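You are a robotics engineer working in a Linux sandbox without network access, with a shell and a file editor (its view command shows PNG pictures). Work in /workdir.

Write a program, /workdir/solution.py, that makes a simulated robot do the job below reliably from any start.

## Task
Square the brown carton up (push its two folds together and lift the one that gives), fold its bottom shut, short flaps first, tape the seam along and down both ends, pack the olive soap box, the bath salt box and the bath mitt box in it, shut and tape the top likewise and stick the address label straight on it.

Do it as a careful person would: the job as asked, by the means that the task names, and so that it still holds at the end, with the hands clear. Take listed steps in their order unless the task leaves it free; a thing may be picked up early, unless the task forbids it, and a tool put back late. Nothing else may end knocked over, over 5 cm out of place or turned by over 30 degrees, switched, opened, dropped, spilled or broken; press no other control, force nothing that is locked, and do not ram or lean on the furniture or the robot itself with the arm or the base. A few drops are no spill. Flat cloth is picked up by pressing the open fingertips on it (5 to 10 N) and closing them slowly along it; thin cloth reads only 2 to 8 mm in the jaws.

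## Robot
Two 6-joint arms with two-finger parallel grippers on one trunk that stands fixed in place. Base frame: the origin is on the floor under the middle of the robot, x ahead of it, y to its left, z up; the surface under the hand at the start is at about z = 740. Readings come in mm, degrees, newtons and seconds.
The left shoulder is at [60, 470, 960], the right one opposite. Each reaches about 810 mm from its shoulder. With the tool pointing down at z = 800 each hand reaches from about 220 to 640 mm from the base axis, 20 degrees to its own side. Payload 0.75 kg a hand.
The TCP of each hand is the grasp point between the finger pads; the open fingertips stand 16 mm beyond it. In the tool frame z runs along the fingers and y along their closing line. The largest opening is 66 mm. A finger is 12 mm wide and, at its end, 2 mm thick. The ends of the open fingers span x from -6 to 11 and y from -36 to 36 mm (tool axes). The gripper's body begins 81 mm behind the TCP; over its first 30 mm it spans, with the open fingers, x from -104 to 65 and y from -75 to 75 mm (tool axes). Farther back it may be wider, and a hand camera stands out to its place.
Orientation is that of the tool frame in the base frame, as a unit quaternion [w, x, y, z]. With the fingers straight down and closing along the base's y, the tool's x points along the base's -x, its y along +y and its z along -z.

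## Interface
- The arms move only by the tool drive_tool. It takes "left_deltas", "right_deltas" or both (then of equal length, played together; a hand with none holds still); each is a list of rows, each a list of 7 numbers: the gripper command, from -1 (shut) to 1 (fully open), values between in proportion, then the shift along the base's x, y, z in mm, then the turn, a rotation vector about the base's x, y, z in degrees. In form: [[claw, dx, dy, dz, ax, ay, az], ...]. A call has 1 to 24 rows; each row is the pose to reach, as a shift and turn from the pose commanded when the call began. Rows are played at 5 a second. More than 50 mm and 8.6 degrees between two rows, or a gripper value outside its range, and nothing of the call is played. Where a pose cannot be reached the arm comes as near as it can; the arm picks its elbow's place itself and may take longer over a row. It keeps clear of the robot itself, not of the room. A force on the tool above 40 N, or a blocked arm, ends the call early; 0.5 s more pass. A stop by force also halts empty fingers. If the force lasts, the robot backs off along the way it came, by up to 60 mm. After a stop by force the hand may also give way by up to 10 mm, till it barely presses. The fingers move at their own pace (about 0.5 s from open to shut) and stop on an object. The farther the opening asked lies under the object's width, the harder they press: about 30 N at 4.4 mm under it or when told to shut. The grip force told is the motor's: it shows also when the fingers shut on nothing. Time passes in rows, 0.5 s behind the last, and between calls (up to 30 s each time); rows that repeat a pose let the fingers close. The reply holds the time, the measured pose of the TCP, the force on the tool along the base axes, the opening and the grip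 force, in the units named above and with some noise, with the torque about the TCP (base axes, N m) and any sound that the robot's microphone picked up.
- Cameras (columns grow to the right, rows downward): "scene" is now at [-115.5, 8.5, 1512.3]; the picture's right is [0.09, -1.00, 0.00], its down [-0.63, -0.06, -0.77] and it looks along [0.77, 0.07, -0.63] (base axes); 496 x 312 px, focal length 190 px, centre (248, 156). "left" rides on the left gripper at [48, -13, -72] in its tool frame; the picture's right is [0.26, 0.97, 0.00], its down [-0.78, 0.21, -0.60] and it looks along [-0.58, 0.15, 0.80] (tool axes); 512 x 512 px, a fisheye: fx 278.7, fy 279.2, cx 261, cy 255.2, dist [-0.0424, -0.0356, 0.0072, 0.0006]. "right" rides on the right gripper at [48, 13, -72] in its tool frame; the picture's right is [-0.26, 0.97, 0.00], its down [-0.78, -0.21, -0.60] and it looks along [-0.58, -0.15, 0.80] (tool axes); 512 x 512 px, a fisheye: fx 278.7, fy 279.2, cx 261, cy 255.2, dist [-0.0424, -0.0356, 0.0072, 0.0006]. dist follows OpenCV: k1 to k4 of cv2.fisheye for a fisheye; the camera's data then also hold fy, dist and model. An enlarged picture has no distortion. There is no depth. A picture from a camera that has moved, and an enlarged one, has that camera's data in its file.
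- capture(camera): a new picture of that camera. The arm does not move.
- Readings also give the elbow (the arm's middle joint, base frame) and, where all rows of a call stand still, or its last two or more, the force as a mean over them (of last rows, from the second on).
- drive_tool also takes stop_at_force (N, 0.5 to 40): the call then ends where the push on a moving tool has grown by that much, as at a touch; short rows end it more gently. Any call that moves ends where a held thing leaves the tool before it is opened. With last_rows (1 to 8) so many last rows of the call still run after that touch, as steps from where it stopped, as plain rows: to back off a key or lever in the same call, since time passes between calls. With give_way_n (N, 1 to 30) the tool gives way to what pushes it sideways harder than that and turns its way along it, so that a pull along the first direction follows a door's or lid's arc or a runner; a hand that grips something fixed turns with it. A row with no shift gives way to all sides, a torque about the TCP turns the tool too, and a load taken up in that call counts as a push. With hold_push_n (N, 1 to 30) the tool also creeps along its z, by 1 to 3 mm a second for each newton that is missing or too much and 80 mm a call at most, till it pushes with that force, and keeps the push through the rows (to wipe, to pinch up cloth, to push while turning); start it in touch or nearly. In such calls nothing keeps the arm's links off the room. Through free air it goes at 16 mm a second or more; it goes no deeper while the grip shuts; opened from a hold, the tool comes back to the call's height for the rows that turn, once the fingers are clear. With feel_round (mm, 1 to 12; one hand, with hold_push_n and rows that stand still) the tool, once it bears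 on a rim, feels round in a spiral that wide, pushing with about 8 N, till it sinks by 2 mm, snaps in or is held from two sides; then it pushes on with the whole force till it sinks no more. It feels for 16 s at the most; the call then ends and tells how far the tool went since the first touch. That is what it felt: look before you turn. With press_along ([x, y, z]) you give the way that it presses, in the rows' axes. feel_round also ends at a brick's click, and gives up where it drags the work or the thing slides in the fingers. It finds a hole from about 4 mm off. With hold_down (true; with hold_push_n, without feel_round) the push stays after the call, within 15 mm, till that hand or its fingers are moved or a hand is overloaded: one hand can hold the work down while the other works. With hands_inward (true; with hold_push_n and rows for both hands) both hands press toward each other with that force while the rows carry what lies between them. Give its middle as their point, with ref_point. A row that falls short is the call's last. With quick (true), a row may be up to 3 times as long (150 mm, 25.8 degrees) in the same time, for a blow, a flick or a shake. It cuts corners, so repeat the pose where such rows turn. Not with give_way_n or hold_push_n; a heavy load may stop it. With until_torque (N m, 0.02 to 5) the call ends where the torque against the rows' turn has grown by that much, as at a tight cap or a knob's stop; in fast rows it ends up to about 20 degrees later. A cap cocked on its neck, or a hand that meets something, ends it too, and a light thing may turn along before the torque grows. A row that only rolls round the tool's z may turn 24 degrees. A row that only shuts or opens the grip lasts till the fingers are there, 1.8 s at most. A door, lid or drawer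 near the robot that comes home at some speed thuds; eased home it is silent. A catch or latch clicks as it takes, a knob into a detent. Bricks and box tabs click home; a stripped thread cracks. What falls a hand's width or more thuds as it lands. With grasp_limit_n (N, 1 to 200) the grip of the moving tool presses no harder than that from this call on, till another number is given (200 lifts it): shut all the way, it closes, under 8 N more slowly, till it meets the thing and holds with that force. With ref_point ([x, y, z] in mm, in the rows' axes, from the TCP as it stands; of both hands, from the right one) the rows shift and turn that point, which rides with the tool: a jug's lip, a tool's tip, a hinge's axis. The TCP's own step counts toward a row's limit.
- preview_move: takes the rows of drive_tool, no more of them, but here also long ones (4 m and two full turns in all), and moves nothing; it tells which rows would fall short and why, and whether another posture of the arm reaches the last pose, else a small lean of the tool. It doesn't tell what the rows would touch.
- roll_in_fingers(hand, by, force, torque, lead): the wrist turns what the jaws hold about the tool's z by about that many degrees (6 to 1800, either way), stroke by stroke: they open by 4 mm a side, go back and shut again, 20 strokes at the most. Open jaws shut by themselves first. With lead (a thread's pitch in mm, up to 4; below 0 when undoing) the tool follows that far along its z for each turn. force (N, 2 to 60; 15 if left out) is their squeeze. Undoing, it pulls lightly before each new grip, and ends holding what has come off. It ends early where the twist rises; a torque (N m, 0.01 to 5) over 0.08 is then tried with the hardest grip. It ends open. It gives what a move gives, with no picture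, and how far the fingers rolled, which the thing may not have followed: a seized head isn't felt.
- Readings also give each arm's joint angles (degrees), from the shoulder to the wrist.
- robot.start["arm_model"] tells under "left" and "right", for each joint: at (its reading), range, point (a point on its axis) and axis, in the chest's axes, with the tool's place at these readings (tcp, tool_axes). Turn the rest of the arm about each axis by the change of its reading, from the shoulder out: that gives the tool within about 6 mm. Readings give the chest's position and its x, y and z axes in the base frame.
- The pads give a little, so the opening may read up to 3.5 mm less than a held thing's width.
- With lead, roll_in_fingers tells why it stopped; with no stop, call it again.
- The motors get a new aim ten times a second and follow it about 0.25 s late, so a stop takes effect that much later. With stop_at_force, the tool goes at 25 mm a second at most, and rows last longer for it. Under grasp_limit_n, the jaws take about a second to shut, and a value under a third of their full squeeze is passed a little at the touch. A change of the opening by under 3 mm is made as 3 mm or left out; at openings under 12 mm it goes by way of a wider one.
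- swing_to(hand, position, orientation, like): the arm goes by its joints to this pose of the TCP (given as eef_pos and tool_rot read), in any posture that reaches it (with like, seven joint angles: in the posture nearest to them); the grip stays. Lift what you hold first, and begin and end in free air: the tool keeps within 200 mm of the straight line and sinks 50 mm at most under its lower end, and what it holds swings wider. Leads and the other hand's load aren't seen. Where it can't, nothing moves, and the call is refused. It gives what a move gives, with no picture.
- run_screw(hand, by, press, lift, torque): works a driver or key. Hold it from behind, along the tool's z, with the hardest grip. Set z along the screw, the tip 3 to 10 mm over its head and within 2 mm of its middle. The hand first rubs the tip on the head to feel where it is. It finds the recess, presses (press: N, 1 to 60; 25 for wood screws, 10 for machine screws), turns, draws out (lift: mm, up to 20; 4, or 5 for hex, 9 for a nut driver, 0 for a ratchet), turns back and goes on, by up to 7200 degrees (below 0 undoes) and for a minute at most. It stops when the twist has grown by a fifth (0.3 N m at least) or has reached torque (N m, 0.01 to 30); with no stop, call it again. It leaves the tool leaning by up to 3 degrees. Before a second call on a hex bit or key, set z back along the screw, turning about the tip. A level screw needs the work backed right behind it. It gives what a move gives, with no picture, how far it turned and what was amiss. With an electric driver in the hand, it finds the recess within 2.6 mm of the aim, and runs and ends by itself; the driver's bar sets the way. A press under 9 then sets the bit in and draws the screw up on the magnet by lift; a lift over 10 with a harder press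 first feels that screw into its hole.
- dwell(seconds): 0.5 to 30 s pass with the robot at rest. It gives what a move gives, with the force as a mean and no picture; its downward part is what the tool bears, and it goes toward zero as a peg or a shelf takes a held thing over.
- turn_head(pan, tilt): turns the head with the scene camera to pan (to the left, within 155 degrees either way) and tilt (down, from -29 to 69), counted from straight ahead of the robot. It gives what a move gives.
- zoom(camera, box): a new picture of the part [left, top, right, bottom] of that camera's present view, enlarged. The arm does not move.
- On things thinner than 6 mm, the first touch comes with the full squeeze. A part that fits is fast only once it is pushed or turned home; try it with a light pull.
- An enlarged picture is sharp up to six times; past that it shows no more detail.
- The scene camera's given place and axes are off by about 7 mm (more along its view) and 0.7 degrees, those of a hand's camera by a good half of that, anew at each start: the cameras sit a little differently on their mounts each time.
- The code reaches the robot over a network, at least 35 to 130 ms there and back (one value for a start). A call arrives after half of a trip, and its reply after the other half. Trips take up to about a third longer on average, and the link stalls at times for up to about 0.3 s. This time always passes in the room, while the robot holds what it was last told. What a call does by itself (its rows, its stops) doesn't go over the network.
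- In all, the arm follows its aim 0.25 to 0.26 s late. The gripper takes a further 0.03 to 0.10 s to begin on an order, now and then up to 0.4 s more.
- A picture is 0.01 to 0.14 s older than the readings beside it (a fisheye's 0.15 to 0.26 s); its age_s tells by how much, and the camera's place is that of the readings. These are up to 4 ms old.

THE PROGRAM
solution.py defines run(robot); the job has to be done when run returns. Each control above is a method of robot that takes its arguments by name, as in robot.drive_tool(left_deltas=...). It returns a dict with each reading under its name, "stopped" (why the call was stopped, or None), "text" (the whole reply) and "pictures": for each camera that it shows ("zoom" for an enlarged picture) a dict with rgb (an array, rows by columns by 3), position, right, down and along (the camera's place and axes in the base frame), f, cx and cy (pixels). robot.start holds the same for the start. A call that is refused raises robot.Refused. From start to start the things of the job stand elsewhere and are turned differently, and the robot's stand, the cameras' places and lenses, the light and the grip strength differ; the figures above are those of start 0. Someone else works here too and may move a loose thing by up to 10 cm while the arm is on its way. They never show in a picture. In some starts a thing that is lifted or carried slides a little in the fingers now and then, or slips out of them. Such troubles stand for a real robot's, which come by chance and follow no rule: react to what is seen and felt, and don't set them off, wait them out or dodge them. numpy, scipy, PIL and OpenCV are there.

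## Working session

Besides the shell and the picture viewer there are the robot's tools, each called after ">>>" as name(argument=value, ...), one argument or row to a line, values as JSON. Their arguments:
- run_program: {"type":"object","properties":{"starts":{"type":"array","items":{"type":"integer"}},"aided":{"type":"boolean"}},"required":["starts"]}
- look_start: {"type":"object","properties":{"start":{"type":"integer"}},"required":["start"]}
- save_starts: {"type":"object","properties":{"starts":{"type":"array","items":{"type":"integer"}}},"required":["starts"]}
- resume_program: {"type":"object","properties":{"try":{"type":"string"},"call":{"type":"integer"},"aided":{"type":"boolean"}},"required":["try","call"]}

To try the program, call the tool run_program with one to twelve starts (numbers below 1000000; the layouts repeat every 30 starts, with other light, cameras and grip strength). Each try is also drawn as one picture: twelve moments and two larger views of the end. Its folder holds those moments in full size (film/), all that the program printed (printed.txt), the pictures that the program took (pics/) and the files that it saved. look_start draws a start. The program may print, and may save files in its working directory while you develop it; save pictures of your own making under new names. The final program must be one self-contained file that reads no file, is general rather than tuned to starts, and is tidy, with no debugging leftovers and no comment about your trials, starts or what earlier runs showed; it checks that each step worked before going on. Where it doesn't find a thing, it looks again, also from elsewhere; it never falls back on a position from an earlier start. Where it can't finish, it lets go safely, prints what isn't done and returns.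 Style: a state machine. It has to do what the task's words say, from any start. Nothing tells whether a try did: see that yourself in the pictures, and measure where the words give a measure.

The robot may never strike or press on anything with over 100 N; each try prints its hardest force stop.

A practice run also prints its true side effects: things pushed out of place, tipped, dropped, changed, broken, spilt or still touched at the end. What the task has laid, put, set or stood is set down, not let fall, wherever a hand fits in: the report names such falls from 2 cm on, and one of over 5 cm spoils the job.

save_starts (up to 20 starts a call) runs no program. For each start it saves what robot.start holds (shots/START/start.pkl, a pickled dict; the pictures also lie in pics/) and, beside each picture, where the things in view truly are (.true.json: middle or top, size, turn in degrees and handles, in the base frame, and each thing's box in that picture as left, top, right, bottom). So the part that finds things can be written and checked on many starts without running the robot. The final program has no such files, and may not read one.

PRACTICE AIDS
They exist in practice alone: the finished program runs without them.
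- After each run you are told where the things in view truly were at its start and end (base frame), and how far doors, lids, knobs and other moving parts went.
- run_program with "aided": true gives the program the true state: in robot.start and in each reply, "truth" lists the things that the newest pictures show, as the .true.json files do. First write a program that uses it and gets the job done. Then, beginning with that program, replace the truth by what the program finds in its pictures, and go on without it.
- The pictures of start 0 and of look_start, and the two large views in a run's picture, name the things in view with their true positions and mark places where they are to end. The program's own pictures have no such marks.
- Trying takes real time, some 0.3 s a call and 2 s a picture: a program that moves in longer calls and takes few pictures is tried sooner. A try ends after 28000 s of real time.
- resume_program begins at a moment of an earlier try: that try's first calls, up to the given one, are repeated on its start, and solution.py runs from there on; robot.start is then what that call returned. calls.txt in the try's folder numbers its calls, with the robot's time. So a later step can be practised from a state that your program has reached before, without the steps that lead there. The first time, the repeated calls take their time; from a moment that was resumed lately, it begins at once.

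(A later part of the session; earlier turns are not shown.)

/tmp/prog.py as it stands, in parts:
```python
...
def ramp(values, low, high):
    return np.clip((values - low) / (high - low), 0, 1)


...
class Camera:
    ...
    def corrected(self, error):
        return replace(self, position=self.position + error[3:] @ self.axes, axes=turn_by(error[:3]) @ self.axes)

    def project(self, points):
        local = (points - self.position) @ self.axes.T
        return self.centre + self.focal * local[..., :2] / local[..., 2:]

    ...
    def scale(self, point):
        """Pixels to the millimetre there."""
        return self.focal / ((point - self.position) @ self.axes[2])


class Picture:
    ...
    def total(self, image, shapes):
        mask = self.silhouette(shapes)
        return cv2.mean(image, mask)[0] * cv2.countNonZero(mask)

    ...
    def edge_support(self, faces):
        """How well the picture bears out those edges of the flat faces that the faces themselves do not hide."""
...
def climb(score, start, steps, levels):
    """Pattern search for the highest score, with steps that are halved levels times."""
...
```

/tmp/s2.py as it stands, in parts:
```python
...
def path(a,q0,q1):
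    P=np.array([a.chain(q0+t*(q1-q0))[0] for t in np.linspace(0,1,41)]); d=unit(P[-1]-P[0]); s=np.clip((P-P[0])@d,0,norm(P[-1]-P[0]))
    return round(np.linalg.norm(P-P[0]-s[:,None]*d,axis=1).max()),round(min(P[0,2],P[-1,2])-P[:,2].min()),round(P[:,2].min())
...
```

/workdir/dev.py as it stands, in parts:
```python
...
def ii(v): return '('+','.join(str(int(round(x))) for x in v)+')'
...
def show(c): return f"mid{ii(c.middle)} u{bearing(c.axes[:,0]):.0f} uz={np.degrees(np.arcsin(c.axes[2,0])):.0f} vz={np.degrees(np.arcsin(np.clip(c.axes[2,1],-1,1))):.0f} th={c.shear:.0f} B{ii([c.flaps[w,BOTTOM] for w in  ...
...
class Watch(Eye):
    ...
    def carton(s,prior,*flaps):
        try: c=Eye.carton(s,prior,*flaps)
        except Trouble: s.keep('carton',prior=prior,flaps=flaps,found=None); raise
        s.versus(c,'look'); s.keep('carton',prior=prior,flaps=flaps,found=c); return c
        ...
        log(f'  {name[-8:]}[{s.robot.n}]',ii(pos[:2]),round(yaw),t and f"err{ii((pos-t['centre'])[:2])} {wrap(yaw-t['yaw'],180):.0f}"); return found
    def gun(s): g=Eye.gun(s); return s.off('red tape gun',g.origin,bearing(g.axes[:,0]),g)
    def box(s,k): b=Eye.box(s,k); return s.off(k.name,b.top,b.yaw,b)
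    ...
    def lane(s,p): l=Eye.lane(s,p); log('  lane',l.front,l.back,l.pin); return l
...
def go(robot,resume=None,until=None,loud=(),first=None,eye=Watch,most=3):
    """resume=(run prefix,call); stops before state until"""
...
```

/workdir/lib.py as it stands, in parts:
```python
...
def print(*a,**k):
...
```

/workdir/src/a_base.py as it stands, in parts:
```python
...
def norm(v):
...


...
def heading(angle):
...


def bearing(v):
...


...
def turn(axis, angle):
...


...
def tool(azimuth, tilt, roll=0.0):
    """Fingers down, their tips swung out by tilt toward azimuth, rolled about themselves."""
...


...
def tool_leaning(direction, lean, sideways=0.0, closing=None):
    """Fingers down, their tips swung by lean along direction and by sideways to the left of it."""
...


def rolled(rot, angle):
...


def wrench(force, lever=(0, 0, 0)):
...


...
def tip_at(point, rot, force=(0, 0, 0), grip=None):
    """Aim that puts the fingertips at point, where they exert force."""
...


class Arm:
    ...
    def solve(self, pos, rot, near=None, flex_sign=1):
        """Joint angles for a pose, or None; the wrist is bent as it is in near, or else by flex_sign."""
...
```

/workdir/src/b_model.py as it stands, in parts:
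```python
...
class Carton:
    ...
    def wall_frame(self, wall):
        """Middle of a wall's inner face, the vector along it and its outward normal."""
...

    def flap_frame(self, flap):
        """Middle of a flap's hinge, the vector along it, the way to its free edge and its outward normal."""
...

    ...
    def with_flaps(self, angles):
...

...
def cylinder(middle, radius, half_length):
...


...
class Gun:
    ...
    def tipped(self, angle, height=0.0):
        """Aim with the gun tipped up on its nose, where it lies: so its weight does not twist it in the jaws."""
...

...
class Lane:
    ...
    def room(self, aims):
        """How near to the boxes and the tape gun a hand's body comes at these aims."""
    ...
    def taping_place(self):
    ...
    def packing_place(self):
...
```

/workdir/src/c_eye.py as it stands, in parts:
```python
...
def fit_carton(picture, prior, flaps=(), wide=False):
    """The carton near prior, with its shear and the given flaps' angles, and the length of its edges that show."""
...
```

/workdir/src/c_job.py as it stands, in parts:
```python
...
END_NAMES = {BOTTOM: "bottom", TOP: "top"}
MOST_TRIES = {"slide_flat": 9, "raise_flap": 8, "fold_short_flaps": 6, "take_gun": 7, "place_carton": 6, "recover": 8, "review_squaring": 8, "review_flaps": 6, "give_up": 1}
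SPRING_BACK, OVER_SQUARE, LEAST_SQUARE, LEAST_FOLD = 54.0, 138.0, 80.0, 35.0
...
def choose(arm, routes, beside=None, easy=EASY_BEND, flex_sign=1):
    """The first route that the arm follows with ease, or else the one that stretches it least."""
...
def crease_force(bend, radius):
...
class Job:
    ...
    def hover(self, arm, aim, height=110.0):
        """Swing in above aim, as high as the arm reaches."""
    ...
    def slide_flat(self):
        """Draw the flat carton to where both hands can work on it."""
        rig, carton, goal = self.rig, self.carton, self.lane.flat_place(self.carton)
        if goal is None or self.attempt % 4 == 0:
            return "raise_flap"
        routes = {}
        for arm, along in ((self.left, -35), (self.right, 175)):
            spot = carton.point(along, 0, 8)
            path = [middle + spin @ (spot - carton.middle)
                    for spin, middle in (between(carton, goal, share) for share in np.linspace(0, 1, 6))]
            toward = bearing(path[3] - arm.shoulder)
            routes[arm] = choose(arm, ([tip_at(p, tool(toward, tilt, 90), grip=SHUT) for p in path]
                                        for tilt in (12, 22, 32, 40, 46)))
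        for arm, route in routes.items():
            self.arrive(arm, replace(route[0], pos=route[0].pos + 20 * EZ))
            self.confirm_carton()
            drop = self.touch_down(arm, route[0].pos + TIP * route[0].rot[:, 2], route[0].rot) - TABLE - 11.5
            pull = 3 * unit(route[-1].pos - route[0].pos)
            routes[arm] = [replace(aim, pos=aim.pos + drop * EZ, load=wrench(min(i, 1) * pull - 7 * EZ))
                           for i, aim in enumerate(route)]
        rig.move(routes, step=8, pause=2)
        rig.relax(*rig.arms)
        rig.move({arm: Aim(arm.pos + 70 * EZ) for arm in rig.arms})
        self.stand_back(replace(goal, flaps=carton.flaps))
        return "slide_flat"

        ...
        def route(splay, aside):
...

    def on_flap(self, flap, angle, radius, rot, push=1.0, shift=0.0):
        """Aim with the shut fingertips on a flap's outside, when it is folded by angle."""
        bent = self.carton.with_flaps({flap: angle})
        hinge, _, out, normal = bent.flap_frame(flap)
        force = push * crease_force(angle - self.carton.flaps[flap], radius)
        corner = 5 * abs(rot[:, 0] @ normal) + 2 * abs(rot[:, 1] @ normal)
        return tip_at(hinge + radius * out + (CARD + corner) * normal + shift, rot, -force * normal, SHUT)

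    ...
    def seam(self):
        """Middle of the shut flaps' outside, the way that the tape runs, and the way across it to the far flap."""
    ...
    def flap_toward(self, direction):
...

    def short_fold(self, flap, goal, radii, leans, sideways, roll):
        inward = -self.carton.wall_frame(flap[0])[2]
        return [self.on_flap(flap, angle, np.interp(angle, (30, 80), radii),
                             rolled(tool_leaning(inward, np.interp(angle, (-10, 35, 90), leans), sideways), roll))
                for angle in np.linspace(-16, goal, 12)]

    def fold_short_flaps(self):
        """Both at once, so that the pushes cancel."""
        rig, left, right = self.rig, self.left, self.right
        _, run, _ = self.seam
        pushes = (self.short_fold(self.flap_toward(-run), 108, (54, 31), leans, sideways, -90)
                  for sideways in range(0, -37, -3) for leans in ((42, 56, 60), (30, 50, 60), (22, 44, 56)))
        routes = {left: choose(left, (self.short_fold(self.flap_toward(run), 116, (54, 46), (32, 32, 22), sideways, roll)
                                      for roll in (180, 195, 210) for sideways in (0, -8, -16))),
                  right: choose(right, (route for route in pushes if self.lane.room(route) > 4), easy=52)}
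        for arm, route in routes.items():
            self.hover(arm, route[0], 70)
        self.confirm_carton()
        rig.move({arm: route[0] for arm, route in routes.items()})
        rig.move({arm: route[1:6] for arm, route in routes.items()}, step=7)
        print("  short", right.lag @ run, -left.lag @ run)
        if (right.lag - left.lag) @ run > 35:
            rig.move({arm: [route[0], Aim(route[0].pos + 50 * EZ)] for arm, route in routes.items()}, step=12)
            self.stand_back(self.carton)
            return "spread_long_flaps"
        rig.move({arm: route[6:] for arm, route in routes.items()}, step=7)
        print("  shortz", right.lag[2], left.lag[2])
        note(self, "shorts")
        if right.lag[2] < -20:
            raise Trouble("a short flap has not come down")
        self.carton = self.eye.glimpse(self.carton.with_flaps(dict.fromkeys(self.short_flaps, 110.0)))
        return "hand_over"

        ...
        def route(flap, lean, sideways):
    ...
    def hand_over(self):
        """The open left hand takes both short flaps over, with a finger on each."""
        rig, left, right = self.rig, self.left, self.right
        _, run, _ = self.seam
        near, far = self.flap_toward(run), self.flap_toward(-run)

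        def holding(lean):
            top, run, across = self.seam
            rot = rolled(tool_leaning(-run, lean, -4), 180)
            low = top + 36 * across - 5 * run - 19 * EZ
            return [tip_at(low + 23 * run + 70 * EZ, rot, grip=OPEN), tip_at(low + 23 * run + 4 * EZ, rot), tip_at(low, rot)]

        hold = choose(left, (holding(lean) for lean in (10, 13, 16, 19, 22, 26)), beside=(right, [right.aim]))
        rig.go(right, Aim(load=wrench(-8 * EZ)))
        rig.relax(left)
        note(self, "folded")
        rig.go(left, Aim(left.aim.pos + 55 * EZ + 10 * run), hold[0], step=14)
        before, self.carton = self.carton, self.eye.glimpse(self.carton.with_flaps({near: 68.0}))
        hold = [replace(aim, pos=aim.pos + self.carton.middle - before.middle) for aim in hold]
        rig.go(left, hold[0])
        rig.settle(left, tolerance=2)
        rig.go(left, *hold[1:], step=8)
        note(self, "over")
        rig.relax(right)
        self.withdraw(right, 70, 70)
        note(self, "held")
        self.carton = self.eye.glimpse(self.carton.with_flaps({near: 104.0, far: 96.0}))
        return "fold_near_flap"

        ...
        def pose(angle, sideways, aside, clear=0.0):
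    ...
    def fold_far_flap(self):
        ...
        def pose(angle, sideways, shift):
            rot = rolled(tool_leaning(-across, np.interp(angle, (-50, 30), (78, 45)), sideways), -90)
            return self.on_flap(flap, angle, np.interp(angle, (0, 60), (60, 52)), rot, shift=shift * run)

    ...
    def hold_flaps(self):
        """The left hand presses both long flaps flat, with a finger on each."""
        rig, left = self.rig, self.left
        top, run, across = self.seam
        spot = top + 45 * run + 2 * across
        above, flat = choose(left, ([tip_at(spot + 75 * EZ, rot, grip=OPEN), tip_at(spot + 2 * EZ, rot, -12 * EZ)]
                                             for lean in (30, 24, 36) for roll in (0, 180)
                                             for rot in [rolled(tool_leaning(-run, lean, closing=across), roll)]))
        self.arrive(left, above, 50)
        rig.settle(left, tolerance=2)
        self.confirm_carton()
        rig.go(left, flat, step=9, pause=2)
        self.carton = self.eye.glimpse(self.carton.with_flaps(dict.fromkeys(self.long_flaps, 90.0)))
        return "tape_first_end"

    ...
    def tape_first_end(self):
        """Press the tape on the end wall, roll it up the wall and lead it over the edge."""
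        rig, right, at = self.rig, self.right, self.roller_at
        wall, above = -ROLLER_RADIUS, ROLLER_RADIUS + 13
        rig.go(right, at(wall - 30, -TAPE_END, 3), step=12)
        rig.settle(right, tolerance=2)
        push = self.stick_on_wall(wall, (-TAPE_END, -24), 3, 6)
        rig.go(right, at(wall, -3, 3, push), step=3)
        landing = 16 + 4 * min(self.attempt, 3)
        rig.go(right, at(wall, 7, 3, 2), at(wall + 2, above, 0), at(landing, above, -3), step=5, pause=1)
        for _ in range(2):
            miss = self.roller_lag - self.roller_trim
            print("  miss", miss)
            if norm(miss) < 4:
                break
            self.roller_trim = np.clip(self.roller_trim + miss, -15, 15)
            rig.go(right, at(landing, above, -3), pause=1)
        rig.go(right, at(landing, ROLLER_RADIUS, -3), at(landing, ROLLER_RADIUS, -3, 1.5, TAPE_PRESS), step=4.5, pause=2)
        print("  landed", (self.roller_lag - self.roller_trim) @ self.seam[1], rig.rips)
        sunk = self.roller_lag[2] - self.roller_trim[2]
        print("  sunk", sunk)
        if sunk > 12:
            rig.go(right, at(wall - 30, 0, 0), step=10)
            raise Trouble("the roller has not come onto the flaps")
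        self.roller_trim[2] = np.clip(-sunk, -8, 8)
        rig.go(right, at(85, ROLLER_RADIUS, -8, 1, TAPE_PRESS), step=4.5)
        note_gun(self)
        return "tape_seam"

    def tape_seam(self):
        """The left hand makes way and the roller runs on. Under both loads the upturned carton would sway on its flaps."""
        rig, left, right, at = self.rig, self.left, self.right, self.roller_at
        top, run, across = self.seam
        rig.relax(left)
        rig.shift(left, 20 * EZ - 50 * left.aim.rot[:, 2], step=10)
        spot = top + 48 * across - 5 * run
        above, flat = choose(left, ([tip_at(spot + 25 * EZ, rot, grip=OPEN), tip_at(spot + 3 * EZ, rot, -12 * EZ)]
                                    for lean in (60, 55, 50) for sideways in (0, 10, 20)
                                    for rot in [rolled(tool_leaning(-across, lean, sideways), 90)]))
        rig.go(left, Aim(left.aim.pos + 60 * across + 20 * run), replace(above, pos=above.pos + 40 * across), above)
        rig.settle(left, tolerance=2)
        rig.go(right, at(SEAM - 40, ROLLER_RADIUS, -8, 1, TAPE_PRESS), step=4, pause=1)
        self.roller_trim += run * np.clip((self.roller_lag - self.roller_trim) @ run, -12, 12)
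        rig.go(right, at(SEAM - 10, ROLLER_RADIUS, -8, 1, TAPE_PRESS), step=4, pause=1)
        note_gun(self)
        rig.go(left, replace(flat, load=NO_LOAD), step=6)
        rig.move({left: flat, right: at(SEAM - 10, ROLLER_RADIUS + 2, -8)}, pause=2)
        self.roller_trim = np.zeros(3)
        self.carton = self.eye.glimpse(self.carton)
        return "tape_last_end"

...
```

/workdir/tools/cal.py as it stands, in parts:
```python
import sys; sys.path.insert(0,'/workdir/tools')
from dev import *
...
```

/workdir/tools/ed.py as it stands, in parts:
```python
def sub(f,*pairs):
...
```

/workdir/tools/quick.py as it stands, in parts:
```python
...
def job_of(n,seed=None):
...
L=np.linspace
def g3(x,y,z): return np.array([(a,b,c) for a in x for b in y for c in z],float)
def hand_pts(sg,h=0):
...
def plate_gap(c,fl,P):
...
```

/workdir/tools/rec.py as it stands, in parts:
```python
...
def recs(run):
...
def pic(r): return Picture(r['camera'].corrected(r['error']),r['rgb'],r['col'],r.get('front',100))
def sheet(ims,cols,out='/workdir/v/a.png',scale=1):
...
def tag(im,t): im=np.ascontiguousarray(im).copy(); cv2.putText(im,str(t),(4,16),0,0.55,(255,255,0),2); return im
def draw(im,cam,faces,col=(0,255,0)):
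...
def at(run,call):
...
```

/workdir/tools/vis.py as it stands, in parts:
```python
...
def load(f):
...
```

```bash
cd /workdir; cat > /tmp/gp.py <<'E'
import sys; sys.path.insert(0,'/workdir/tools')
from quick import *
H=hand_pts(1)
BODY=g3(L(-40,150,12),L(-62,45,6),(-27,))   # side plate, generous
def sweep(j):
    gun=replace(j.lane.gun); grasp=tip_at(gun.origin+gun.axes@GUN_GRASP,gun.axes@tool(0,GUN_TILT,180))
    gun.hand_pos,gun.hand_rot=gun.axes.T@(grasp.pos-gun.origin),gun.axes.T@grasp.rot
    aims=[grasp]+[gun.tipped(a) for a in L(5,65,7)]+[gun.tipped(65,h) for h in (25,60,110)]
    P=[grasp.pos-d*grasp.rot[:,2]+H@grasp.rot.T for d in (55,)]
    for a in aims:
        o,ax=gun.pose(a.pos,a.rot); P+= [a.pos+H@a.rot.T, o+np.vstack([HANDLE_SHAPE,ROLL_SHAPE,cylinder(ROLLER,13,24)])@ax.T]
    return np.vstack(P)
def gap(P,spot,h):
    Q=(P-spot)@turn(EZ,h); d=np.abs(Q[:,:2])-(104,74); d=np.column_stack([d,Q[:,2]-215]); return np.min(np.linalg.norm(np.maximum(d,0),axis=1))
for n in range(30):
    j=job_of(n); spot,h=j.lane.taping_place(); P=sweep(j); p,hp=j.lane.packing_place()
    y=next(y for y in range(int(spot[1])-150,200,2) if gap(P,vec(spot[0],y,TABLE),150+0.06*max(y,0))>30)
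    print(n,ii(spot[:2]),'gap',round(gap(P,spot,h)),'y30',y,'| pack',ii(p[:2]),'gun',ii(j.lane.gun.origin[:2]),round(bearing(j.lane.gun.axes[:,0])),'front',j.lane.front)
E
python3 /tmp/gp.py
```

```text
0 (360,31) gap 20 y30 43 | pack (360,31) gun (424,-161) 1 front 242
1 (406,-28) gap 27 y30 -24 | pack (406,2) gun (531,-242) -1 front 320
2 (360,-5) gap 90 y30 -67 | pack (360,25) gun (479,-286) -3 front 262
3 (360,-5) gap 139 y30 -119 | pack (360,25) gun (432,-338) -8 front 248
4 (360,19) gap 14 y30 39 | pack (360,25) gun (483,-173) 3 front 244
5 (360,-5) gap 59 y30 -35 | pack (360,25) gun (424,-241) 3 front 220
6 (360,-5) gap 123 y30 -103 | pack (360,25) gun (420,-310) 0 front 230
7 (360,20) gap 3 y30 50 | pack (360,25) gun (497,-172) -4 front 250
8 (406,-66) gap 91 y30 -126 | pack (406,-2) gun (489,-354) -11 front 320
9 (360,-55) gap 83 y30 -108 | pack (360,18) gun (433,-336) -14 front 236
10 (360,29) gap 18 y30 43 | pack (360,29) gun (425,-163) -2 front 256
11 (360,-26) gap 81 y30 -77 | pack (360,25) gun (432,-284) 5 front 238
12 (360,-6) gap 83 y30 -59 | pack (360,25) gun (446,-283) -7 front 228
13 (360,-5) gap 38 y30 -13 | pack (360,25) gun (443,-224) 3 front 250
14 (360,-5) gap 57 y30 -39 | pack (360,25) gun (426,-241) 10 front 210
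15 (360,-5) gap 86 y30 -65 | pack (360,25) gun (432,-284) -8 front 220
16 (360,-5) gap 124 y30 -99 | pack (360,25) gun (441,-326) -11 front 250
17 (380,-15) gap 30 y30 -15 | pack (380,15) gun (496,-234) -4 front 294
18 (360,-5) gap 4 y30 23 | pack (360,25) gun (464,-197) -2 front 252
19 (360,-5) gap 38 y30 -11 | pack (360,25) gun (464,-230) 2 front 260
20 (360,-5) gap 76 y30 -49 | pack (360,25) gun (465,-269) 1 front 264
21 (360,43) gap 8 y30 65 | pack (360,43) gun (447,-149) -4 front 240
22 (360,2) gap 17 y30 16 | pack (360,25) gun (445,-190) 8 front 220
23 (360,-5) gap 55 y30 -29 | pack (360,25) gun (429,-237) 4 front 254
24 (378,51) gap 12 y30 69 | pack (378,51) gun (494,-141) 7 front 292
25 (388,-46) gap 142 y30 -159 | pack (388,-6) gun (538,-379) -3 front 302
26 (394,-22) gap 19 y30 -10 | pack (394,8) gun (527,-228) 0 front 308
27 (380,51) gap 19 y30 65 | pack (380,51) gun (512,-141) 10 front 294
28 (360,-5) gap 45 y30 -19 | pack (360,25) gun (454,-230) 7 front 246
29 (360,-5) gap 28 y30 -3 | pack (360,25) gun (427,-205) 12 front 224
```

```bash
cd /workdir; cat > /tmp/sf3.py <<'E'
import sys; sys.path.insert(0,'/workdir/tools')
from quick import *
import pickle,re
def dense():
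    P=[g3(L(-6-t*20,6+t*24,4),L(-2-t*32,2+t*32,4),(-97*t,)) for t in L(0,1,30)]
    P+=[g3(L(-28,28,9),L(-72,72,25),L(-97,-135,6)),g3(L(-104,-55,10),L(-22,22,5),L(-97,-145,5)),g3(L(38,65,4),L(0,26,3),L(-80,-105,3)),g3(L(-35,35,5),L(-35,35,5),(-160,-190,-216))]
    return np.vstack(P)+(0,0,TIP)
H=dense()
j=pickle.load(open(f'/workdir/runs/081_start27/state207.pkl','rb')); _,run,across=j.seam
j.carton=j.carton.with_flaps({j.flap_toward(-across):0.0}); flap=j.flap_toward(-run); near=j.flap_toward(-across)
inward=-j.carton.wall_frame(flap[0])[2]
for angle in (-16,10,35,60,85,108):
    o=[]
    for lean in (10,22,30,40,50,60,68):
        row=[]
        for easy in (52,45):
            for sw in range(0,-60,-1):
                a=j.on_flap(flap,angle,np.interp(angle,(30,80),(54,31)),rolled(tool_leaning(inward,lean,sw),-90))
                q=j.right.solve(a.pos,a.rot)
                if q is not None and q[2]>easy: break
            row.append(f'{-sw}/{plate_gap(j.carton,near,a.pos+H@a.rot.T):.0f}')
        o.append(f'{lean}:'+'|'.join(row))
    print(angle,'  '.join(o))
E
python3 /tmp/sf3.py
```

```text
-16 10:33/28|29/33  22:35/32|31/36  30:36/35|33/38  40:37/39|34/41  50:39/41|35/45  60:40/44|36/48  68:40/47|37/50
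10 10:31/30|28/33  22:33/28|30/31  30:34/27|31/31  40:35/28|32/31  50:36/28|33/31  60:37/28|34/31  68:37/29|34/32
35 10:29/23|26/27  22:31/18|28/21  30:32/15|28/20  40:32/15|29/19  50:33/12|30/16  60:34/14|31/17  68:35/13|31/18
60 10:27/10|24/14  22:29/3|25/9  30:29/5|26/9  40:31/1|27/6  50:32/4|29/7  60:33/4|30/8  68:33/9|30/13
85 10:26/-0|23/3  22:28/-1|25/1  30:29/-1|26/-0  40:30/-2|27/1  50:31/1|28/4  60:33/6|29/11  68:33/11|30/15
108 10:25/-1|22/-2  22:27/-2|24/-2  30:28/-1|25/-1  40:29/-1|26/-1  50:31/-0|28/3  60:32/6|29/10  68:33/9|30/14
```

```bash
cd /workdir; cat > /tmp/sf4.py <<'E'
import sys; sys.path.insert(0,'/workdir/tools')
from rec import *
from quick import *
ims=[]
for s,c in ((27,214),(54,230),(40,212)):
    j=pickle.load(open(f'/workdir/runs/081_start{s}/state{c}.pkl','rb')); r=at(f'081_start{s}',c); t=r['true']; a=j.right; _,run,across=j.seam
    near=j.flap_toward(-across); h,al,o,n=t.flap_frame(near); corner=h+FLAP*o-100*run*1.0
    loc=a.rot.T@(corner-a.tip); print(s,'corner in tip frame',ii(loc),'rim corner',ii(a.rot.T@(h-100*run-a.tip)))
    cam=r['camera'].corrected(r['error']); im=cv2.resize(r['rgb'],None,fx=3,fy=3,interpolation=cv2.INTER_CUBIC)
    cam=replace(cam,focal=cam.focal*3,centre=cam.centre*3+1)
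    W=lambda P:a.tip+np.array(P,float)@a.rot.T
    draw(im,cam,[W([(0,0,0),(0,34,-97),(0,-34,-97)]),W([(-28,-66,-97),(28,-66,-97),(28,66,-97),(-28,66,-97)])])
    draw(im,cam,[np.array([h-al/2,h+al/2,h+al/2+FLAP*o,h-al/2+FLAP*o])],(0,255,255))
    ims.append(im[0:450,700:1300])
sheet(ims,3,scale=0.85)
E
python3 /tmp/sf4.py
```

```text
27 corner in tip frame (-11,26,-95) rim corner (49,43,-63)
54 corner in tip frame (-10,23,-94) rim corner (47,45,-59)
40 corner in tip frame (-15,44,-93) rim corner (42,59,-54)
```

View /workdir/v/a.png

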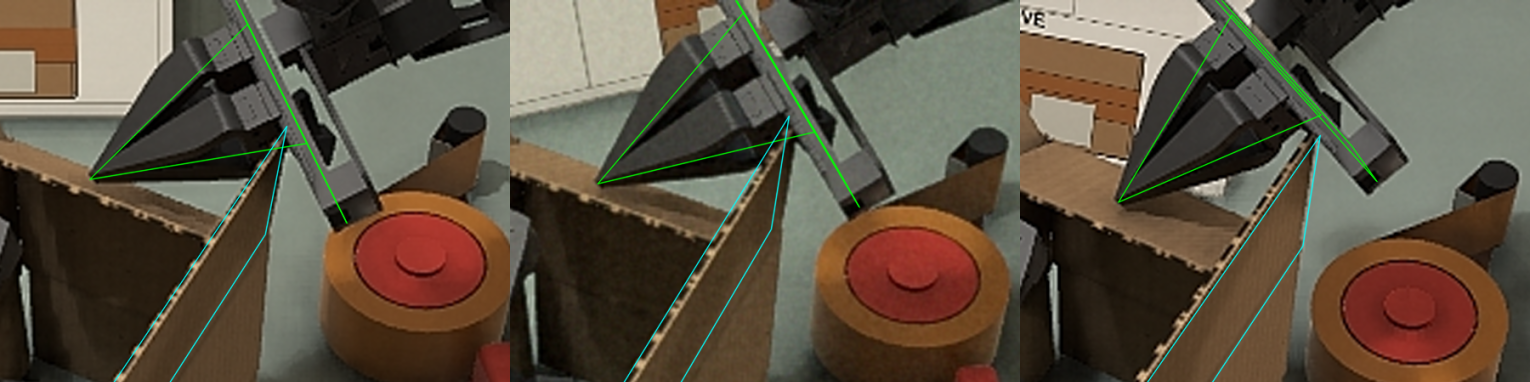

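```bash
cd /workdir
cat > /tmp/e1.py <<'E'
import sys; sys.path.insert(0,'/workdir/tools')
from ed import sub
sub('src/c_job.py',
(('    def short_fold(self','        for arm, route in routes.items():\n            self.hover(arm, route[0], 70)'),
'''    def short_fold(self, flap, goal, radii, leans, sideways, roll):
        """The hand turns sideways less as it goes down, to keep its body off the near flap's corner."""
        inward = -self.carton.wall_frame(flap[0])[2]
        return [self.on_flap(flap, angle, np.interp(angle, (30, 70, 95), radii), rolled(rot, roll), -6 * self.seam[2])
                for angle in np.linspace(-16, goal, 12)
                for rot in [tool_leaning(inward, np.interp(angle, (-10, 35, 70), leans), np.interp(angle, (-16, 60), sideways))]]

    def fold_short_flaps(self):
        """Both at once, so that the pushes cancel."""
        rig, left, right = self.rig, self.left, self.right
        _, run, _ = self.seam
        pushes = (self.short_fold(self.flap_toward(-run), 106, (54, 39, 26), leans, (sideways - 7, sideways), -90)
                  for sideways in range(-6, -39, -2) for leans in ((42, 56, 62), (30, 54, 62)))
        routes = {left: choose(left, (self.short_fold(self.flap_toward(run), 116, (54, 48, 46), (32, 32, 24), (sideways, sideways), roll)
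                                      for roll in (180, 195, 210) for sideways in (0, -8, -16))),
                  right: choose(right, (route for route in pushes if self.lane.room(route) > 4), easy=48)}
'''),
('def on_flap(self, flap, angle, radius, rot, push=1.0, shift=0.0):','def on_flap(self, flap, angle, radius, rot, shift):'),
('force = push * crease_force(','force = crease_force('),
('rot, shift=shift * run)','rot, shift * run)'),
('        if right.lag[2] < -20:\n','        if not -20 < right.lag[2] < 10:\n'),
('rig.go(right, Aim(load=wrench(-8 * EZ)))','rig.go(right, Aim(load=wrench(-9.5 * EZ)))'),
)
E
python3 /tmp/e1.py; cat > /tmp/sf5.py <<'E'
import sys; sys.path.insert(0,'/workdir/tools')
from rec import *
from quick import *
import re
for s,c in ((59,205),(2,185),(2,416),(40,205),(54,223),(54,533),(1,188),(1,434),(27,207),(21,202)):
    j=pickle.load(open(f'/workdir/runs/081_start{s}/state{c}.pkl','rb')); _,run,across=j.seam
    opts=[(sw,leans) for sw in range(-6,-39,-2) for leans in ((42,56,62),(30,54,62))]
    routes=[j.short_fold(j.flap_toward(-run),106,(54,39,26),l,(sw-7,sw),-90) for sw,l in opts]
    r=choose(j.right,[r for r in routes if j.lane.room(r)>4],easy=48); k=[i for i,x in enumerate(routes) if x is r][0]
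    near=j.flap_toward(-across); h,al,o,n=j.carton.with_flaps({near:0.}).flap_frame(near); corner=h+FLAP*o-100*run
    print(s,c,opts[k],[round(j.right.solve(a.pos,a.rot)[2]) for a in r[::3]+r[-1:]],*[ii(a.rot.T@(corner-a.pos)-TIP*EZ) for a in r[5::2]],round(j.lane.room(r)))
for s,c in ((27,221),(54,237),(40,219),(27,267),(54,286)):
    r=at(f'081_start{s}',c); 
    if r['kind']!='wide': print(r['kind'],r['call']); continue
    f=r['found']; sh=[(1,-1),(3,-1)]; lo=[(0,-1),(2,-1)]
    g,e=fit_carton(pic(r),f,lo+sh); print(s,c,show(g),round(e),{t['name'][13:]:t.get('now') for t in r['truth'] if 'bottom flap' in t['name']})
E
python3 /tmp/sf5.py; sed -n 167,203p src/c_eye.py
```

```text
59 205 (-8, (42, 56, 62)) [52, 51, 50, 49, 49] (-12,56,-52) (-27,56,-61) (-43,56,-64) (-54,56,-65) 91
2 185 (-10, (42, 56, 62)) [55, 54, 53, 52, 51] (-12,54,-53) (-27,54,-63) (-43,53,-66) (-54,53,-67) 90
2 416 (-22, (42, 56, 62)) [61, 60, 57, 53, 52] (-12,42,-64) (-27,40,-73) (-43,38,-76) (-54,38,-77) 75
40 205 (-20, (42, 56, 62)) [54, 53, 52, 51, 50] (-12,44,-62) (-27,42,-71) (-43,41,-74) (-54,41,-75) 86
54 223 (-32, (42, 56, 62)) [55, 54, 53, 52, 51] (-12,31,-69) (-27,27,-78) (-43,25,-81) (-54,24,-82) 80
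54 533 (-28, (42, 56, 62)) [60, 59, 56, 52, 51] (-12,35,-68) (-26,32,-77) (-42,30,-79) (-54,30,-81) 13
1 188 (-18, (42, 56, 62)) [53, 53, 52, 50, 50] (-12,46,-60) (-27,45,-70) (-43,44,-73) (-54,43,-74) 87
1 434 (-28, (42, 56, 62)) [59, 59, 56, 52, 50] (-12,35,-68) (-26,32,-77) (-42,30,-79) (-53,30,-81) 29
27 207 (-30, (42, 56, 62)) [54, 53, 52, 50, 50] (-12,33,-68) (-27,29,-77) (-43,28,-80) (-54,27,-81) 81
21 202 (-22, (42, 56, 62)) [55, 54, 53, 52, 51] (-12,42,-63) (-27,40,-73) (-43,39,-75) (-54,38,-76) 85
27 221 mid(365,47,859) u-21 uz=0 vz=-90 th=90 B(0,27,-36,63) T(0,0,0,0) 1026 {}
54 237 mid(384,28,859) u-20 uz=0 vz=-90 th=86 B(-54,33,-36,78) T(0,0,0,0) 781 {}
40 219 mid(358,29,859) u-26 uz=0 vz=-90 th=88 B(0,36,-33,78) T(0,0,0,0) 987 {}
27 267 mid(369,87,859) u-26 uz=0 vz=-90 th=88 B(0,21,-42,63) T(0,0,0,0) 979 {}
54 286 mid(391,83,859) u-7 uz=0 vz=-90 th=86 B(0,69,-39,75) T(0,0,0,0) 1048 {}
def fit_carton(picture, prior, flaps=(), wide=False):
    """The carton near prior, with its shear and the given flaps' angles, and the length of its edges that show."""
    evidence = picture.evidence("card", "dark", "green", "pink", "blue", "red")

    def carton(x):
        sheared = replace(prior, shear=prior.shear + x[3] * (prior.shear > 10)).with_flaps({f: x[4 + i] for i, f in enumerate(flaps)})
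        return sheared.moved(prior.middle + vec(x[0], x[1], 0), x[2])

    def slabs(x):
        faces, normals = carton(x).panels()
        return np.hstack([faces, faces + CARD * normals[:, None]]), normals

    def outline_score(x):
        return picture.total(evidence, slabs(x)[0]) - (0.2 if prior.lying else 2) * x[3] ** 2 - 1e4 * max(abs(x[2]) - 75, 0)

    def edge_score(x):
        corners, normals = slabs(x)
        outside = np.sum(normals * (picture.camera.position - corners[:, 0]), axis=1) > 0
        return picture.edge_support(np.where(outside[:, None, None], corners[:, 4:], corners[:, :4]))

    def full_score(x):
        return outline_score(x) + 4 * edge_score(x)

    rest = [prior.flaps[flap] for flap in flaps]
    starts = [(0, 0, angle, 0) for angle in ((0, -30, 30, -60, 60) if wide else (0,))]
    _, x = max((climb(lambda x: outline_score([*x, *rest]), start, (24, 24, 10, 12), 3) for start in starts), key=lambda fit: fit[0])
    x = np.append(x, rest)
    for rounds in range(2):
        _, x[:4] = climb(lambda pose: full_score([*pose, *x[4:]]), x[:4], (3, 3, 2, 2), 3)
        for i in range(4, len(x)):
            angles = [angle for angle in range(-60, 96, 3) if abs(angle - rest[i - 4]) <= 48]
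            x[i] = max(angles, key=lambda angle: full_score(np.where(np.arange(len(x)) == i, angle, x)))
        if not flaps:
            break
    not_card = picture.share(np.maximum(-evidence, 0), slabs(x)[0])
    return carton(x), edge_score(x) / picture.camera.scale(prior.middle) - 3000 * max(not_card - 0.07, 0)
```

```bash
cd /workdir; cat > /tmp/rl.py <<'E'
import sys; sys.path.insert(0,'/workdir/tools')
from rec import *
STRIP=np.vstack([cylinder(ROLLER,ROLLER_RADIUS,24),[(87,8,-24),(87,8,24)]])
ims=[]
for s,c in ((59,261),(59,285),(54,591),(2,268),(21,551),(38,None)):
    R=[r for r in recs(f'081_start{s}') if r['kind']=='held gun']; r=min(R,key=lambda r:abs(r['call']-c)) if c else R[4]
    p=pic(r); o,G=r['origin'],r['axes']; u=p.camera.project(o+G@vec(90,-20,0)).astype(int)
    a=draw(r['rgb'].copy(),p.camera,[])
    for sh in (STRIP,ROLL_SHAPE):
        cv2.polylines(a,[cv2.convexHull(np.round(16*p.camera.project(o+sh@G.T)).astype(np.int32))],True,(0,255,0),1,cv2.LINE_AA,4)
    w=cv2.applyColorMap(np.uint8(np.clip(p.warmth/2*255,0,255)),cv2.COLORMAP_JET)[...,::-1]
    sl=(slice(max(u[1]-90,0),u[1]+80),slice(u[0]-60,u[0]+60)); ims.append(np.vstack([tag(a[sl],f"{s}@{r['call']}"),w[sl]]))
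sheet(ims,6,scale=2)
E
python3 /tmp/rl.py
```

```text
(no output)
```

View /workdir/v/a.png

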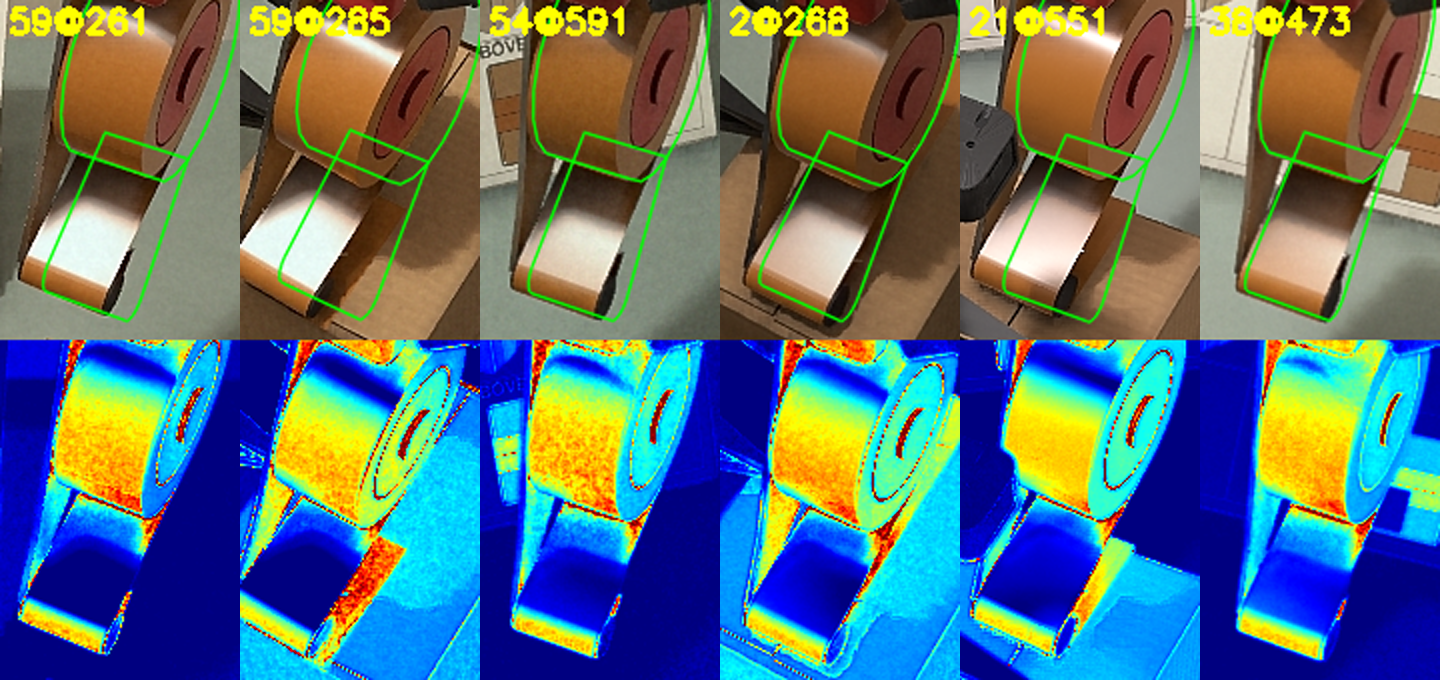

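```bash
cd /workdir; cat > /tmp/rl2.py <<'E'
import sys; sys.path.insert(0,'/workdir/tools')
from rec import *
BAND=np.array([ROLLER+ROLLER_RADIUS*heading(a)+z*EZ for a in (-110,-90,-70,-50) for z in (-24,24)])
def measure(p,o,G):
    ev=2*ramp(p.warmth,0.8,1.1)-1
    band=o+BAND@G.T
    strip=o+np.array([ROLLER+(dx,dy,z) for dx,dy,z in ((-7,-10.5,-24),(-7,-10.5,24),(-35,22,24),(-35,22,-24))])@G.T
    def score(x):
        d=x[0]*G[:,2]+x[1]*G[:,1]
        return p.total(ev,[band+d])/p.camera.scale(o)**2, p.edge_support((strip+d)[None])/p.camera.scale(o)
    best=max(((a,b) for a in range(-45,31,3) for b in range(-18,19,3)),key=lambda x:score(x)[0])
    top,x=climb(lambda x:score(x)[0],best,(2,2),2)
    return x,top
E=[]
for run in sorted(glob.glob('/workdir/runs/08[01]_start*')):
    run=run.split('/')[-1]; o=[]
    try: R=recs(run)
    except Exception as e: continue
    for r in R:
        if r['kind']!='held gun' or r['state']=='tape_last_end': continue
        t=[t for t in r['truth'] if t['name']=='red tape gun']
        if not t: continue
        t=t[0]; G=r['axes']; believed=np.degrees(np.arccos(G[2,2])); d=(vec(*t['centre'])-r['origin'])@G[:,2]-137*sin(t['tilt']-believed)
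        x,top=measure(pic(r),r['origin'],G); o.append(f"{r['state'][5]}{d:.0f}/{x[0]:.0f},{x[1]:.0f}({top:.0f})"); E.append((r['state'],x[0]-d))
    print(run,*o)
for s in ('take_gun','tape_first_end','tape_seam'): e=np.array([x for k,x in E if k==s]); print(s,np.median(e).round(1),e.std().round(1))
E
python3 /tmp/rl2.py
```

```text
080_start1 g-3/-6,1(304) f-12/4,30(-116) s-8/-11,-8(277) g-2/-5,0(294) f-2/-8,-18(-181) s0/-2,-6(297)
080_start12 g-17/-15,9(279) g-4/-4,4(285) f-10/-1,0(113) s-10/-12,-2(278) g-3/-1,6(253) g-4/-5,4(252) f-14/-13,-2(280) s-11/-12,-1(240) g-4/-4,4(254) g-4/-7,5(250) f-16/1,-15(274) s-17/-20,-1(230) g-4/-3,6(262)
080_start2
080_start40 g-4/-8,4(262) f-13/-1,-6(172) s-2/-10,-9(240)
080_start54
080_start59 g-4/-6,0(285) f-12/5,24(-165) s-10/-15,-9(259) g-8/-10,2(256) f-24/-23,-6(209) s-12/-17,26(177) g-5/-8,1(248) f-21/-22,-8(209) s-19/-25,22(205) g-8/-11,3(244) f-20/-23,-3(258) s-18/-21,-6(207) g-5/-6,0(253) f-24/-24,-7(214) s-19/-20,20(194)
080_start7 g-0/-3,1(272) f-5/-10,-9(131) s-5/-8,-12(243) g-2/-3,1(279) f1/-3,-8(189) s-0/-3,-7(255) g-4/-6,1(254) f-15/-15,-6(295) s-8/-11,-6(235)
080_start9 g-3/-3,0(276) f-2/0,-1(-291) s-2/-1,-7(276) g-4/-4,3(253) f-8/-6,-3(285) s-2/-2,-3(228)
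081_start1 g-4/-7,2(303) f-7/-5,-3(12) s-5/-6,-6(272) g-3/-6,2(270) f-21/-23,-2(291) s-16/-17,-6(237)
081_start2 g-0/-8,3(281) f-3/-9,-2(132) s-1/-7,-4(251) g0/-7,3(260) f-3/-9,-3(280) s-5/-9,-3(241)
081_start21 g-7/0,2(258) f-16/-8,-3(275) s-14/-10,-2(229) g-11/-4,5(234) f-25/-19,0(251) s-25/-20,0(220)
081_start27
081_start38 g0/-2,0(303) f-1/-29,-18(-325) s1/-4,-3(305) g-1/-4,0(271) f-10/-12,-2(310) s-7/-11,-2(264)
081_start40 g-0/-5,0(272) f-11/-16,-6(248) s-5/-11,-10(235) g-1/-5,3(253) f-12/-17,-3(268) s-14/-17,-6(217)
081_start54 g-15/-10,0(264) f-6/-46,14(-276) s-4/-10,-15(260) g-14/-10,0(267) f-33/-32,-8(248) s-30/-33,-14(216) g-39/-37,3(227) g-13/-9,0(250) f-33/-16,-11(15) s-30/-33,-15(220)
081_start59 g-12/-16,3(258) f-25/-24,-5(21) s-24/-29,-7(210) g-7/-9,3(275) f-35/-33,-5(-238) s-33/-37,-12(211) g-3/-5,0(301)
take_gun -2.1 3.2
tape_first_end 0.5 11.5
tape_seam -2.9 2.8
```

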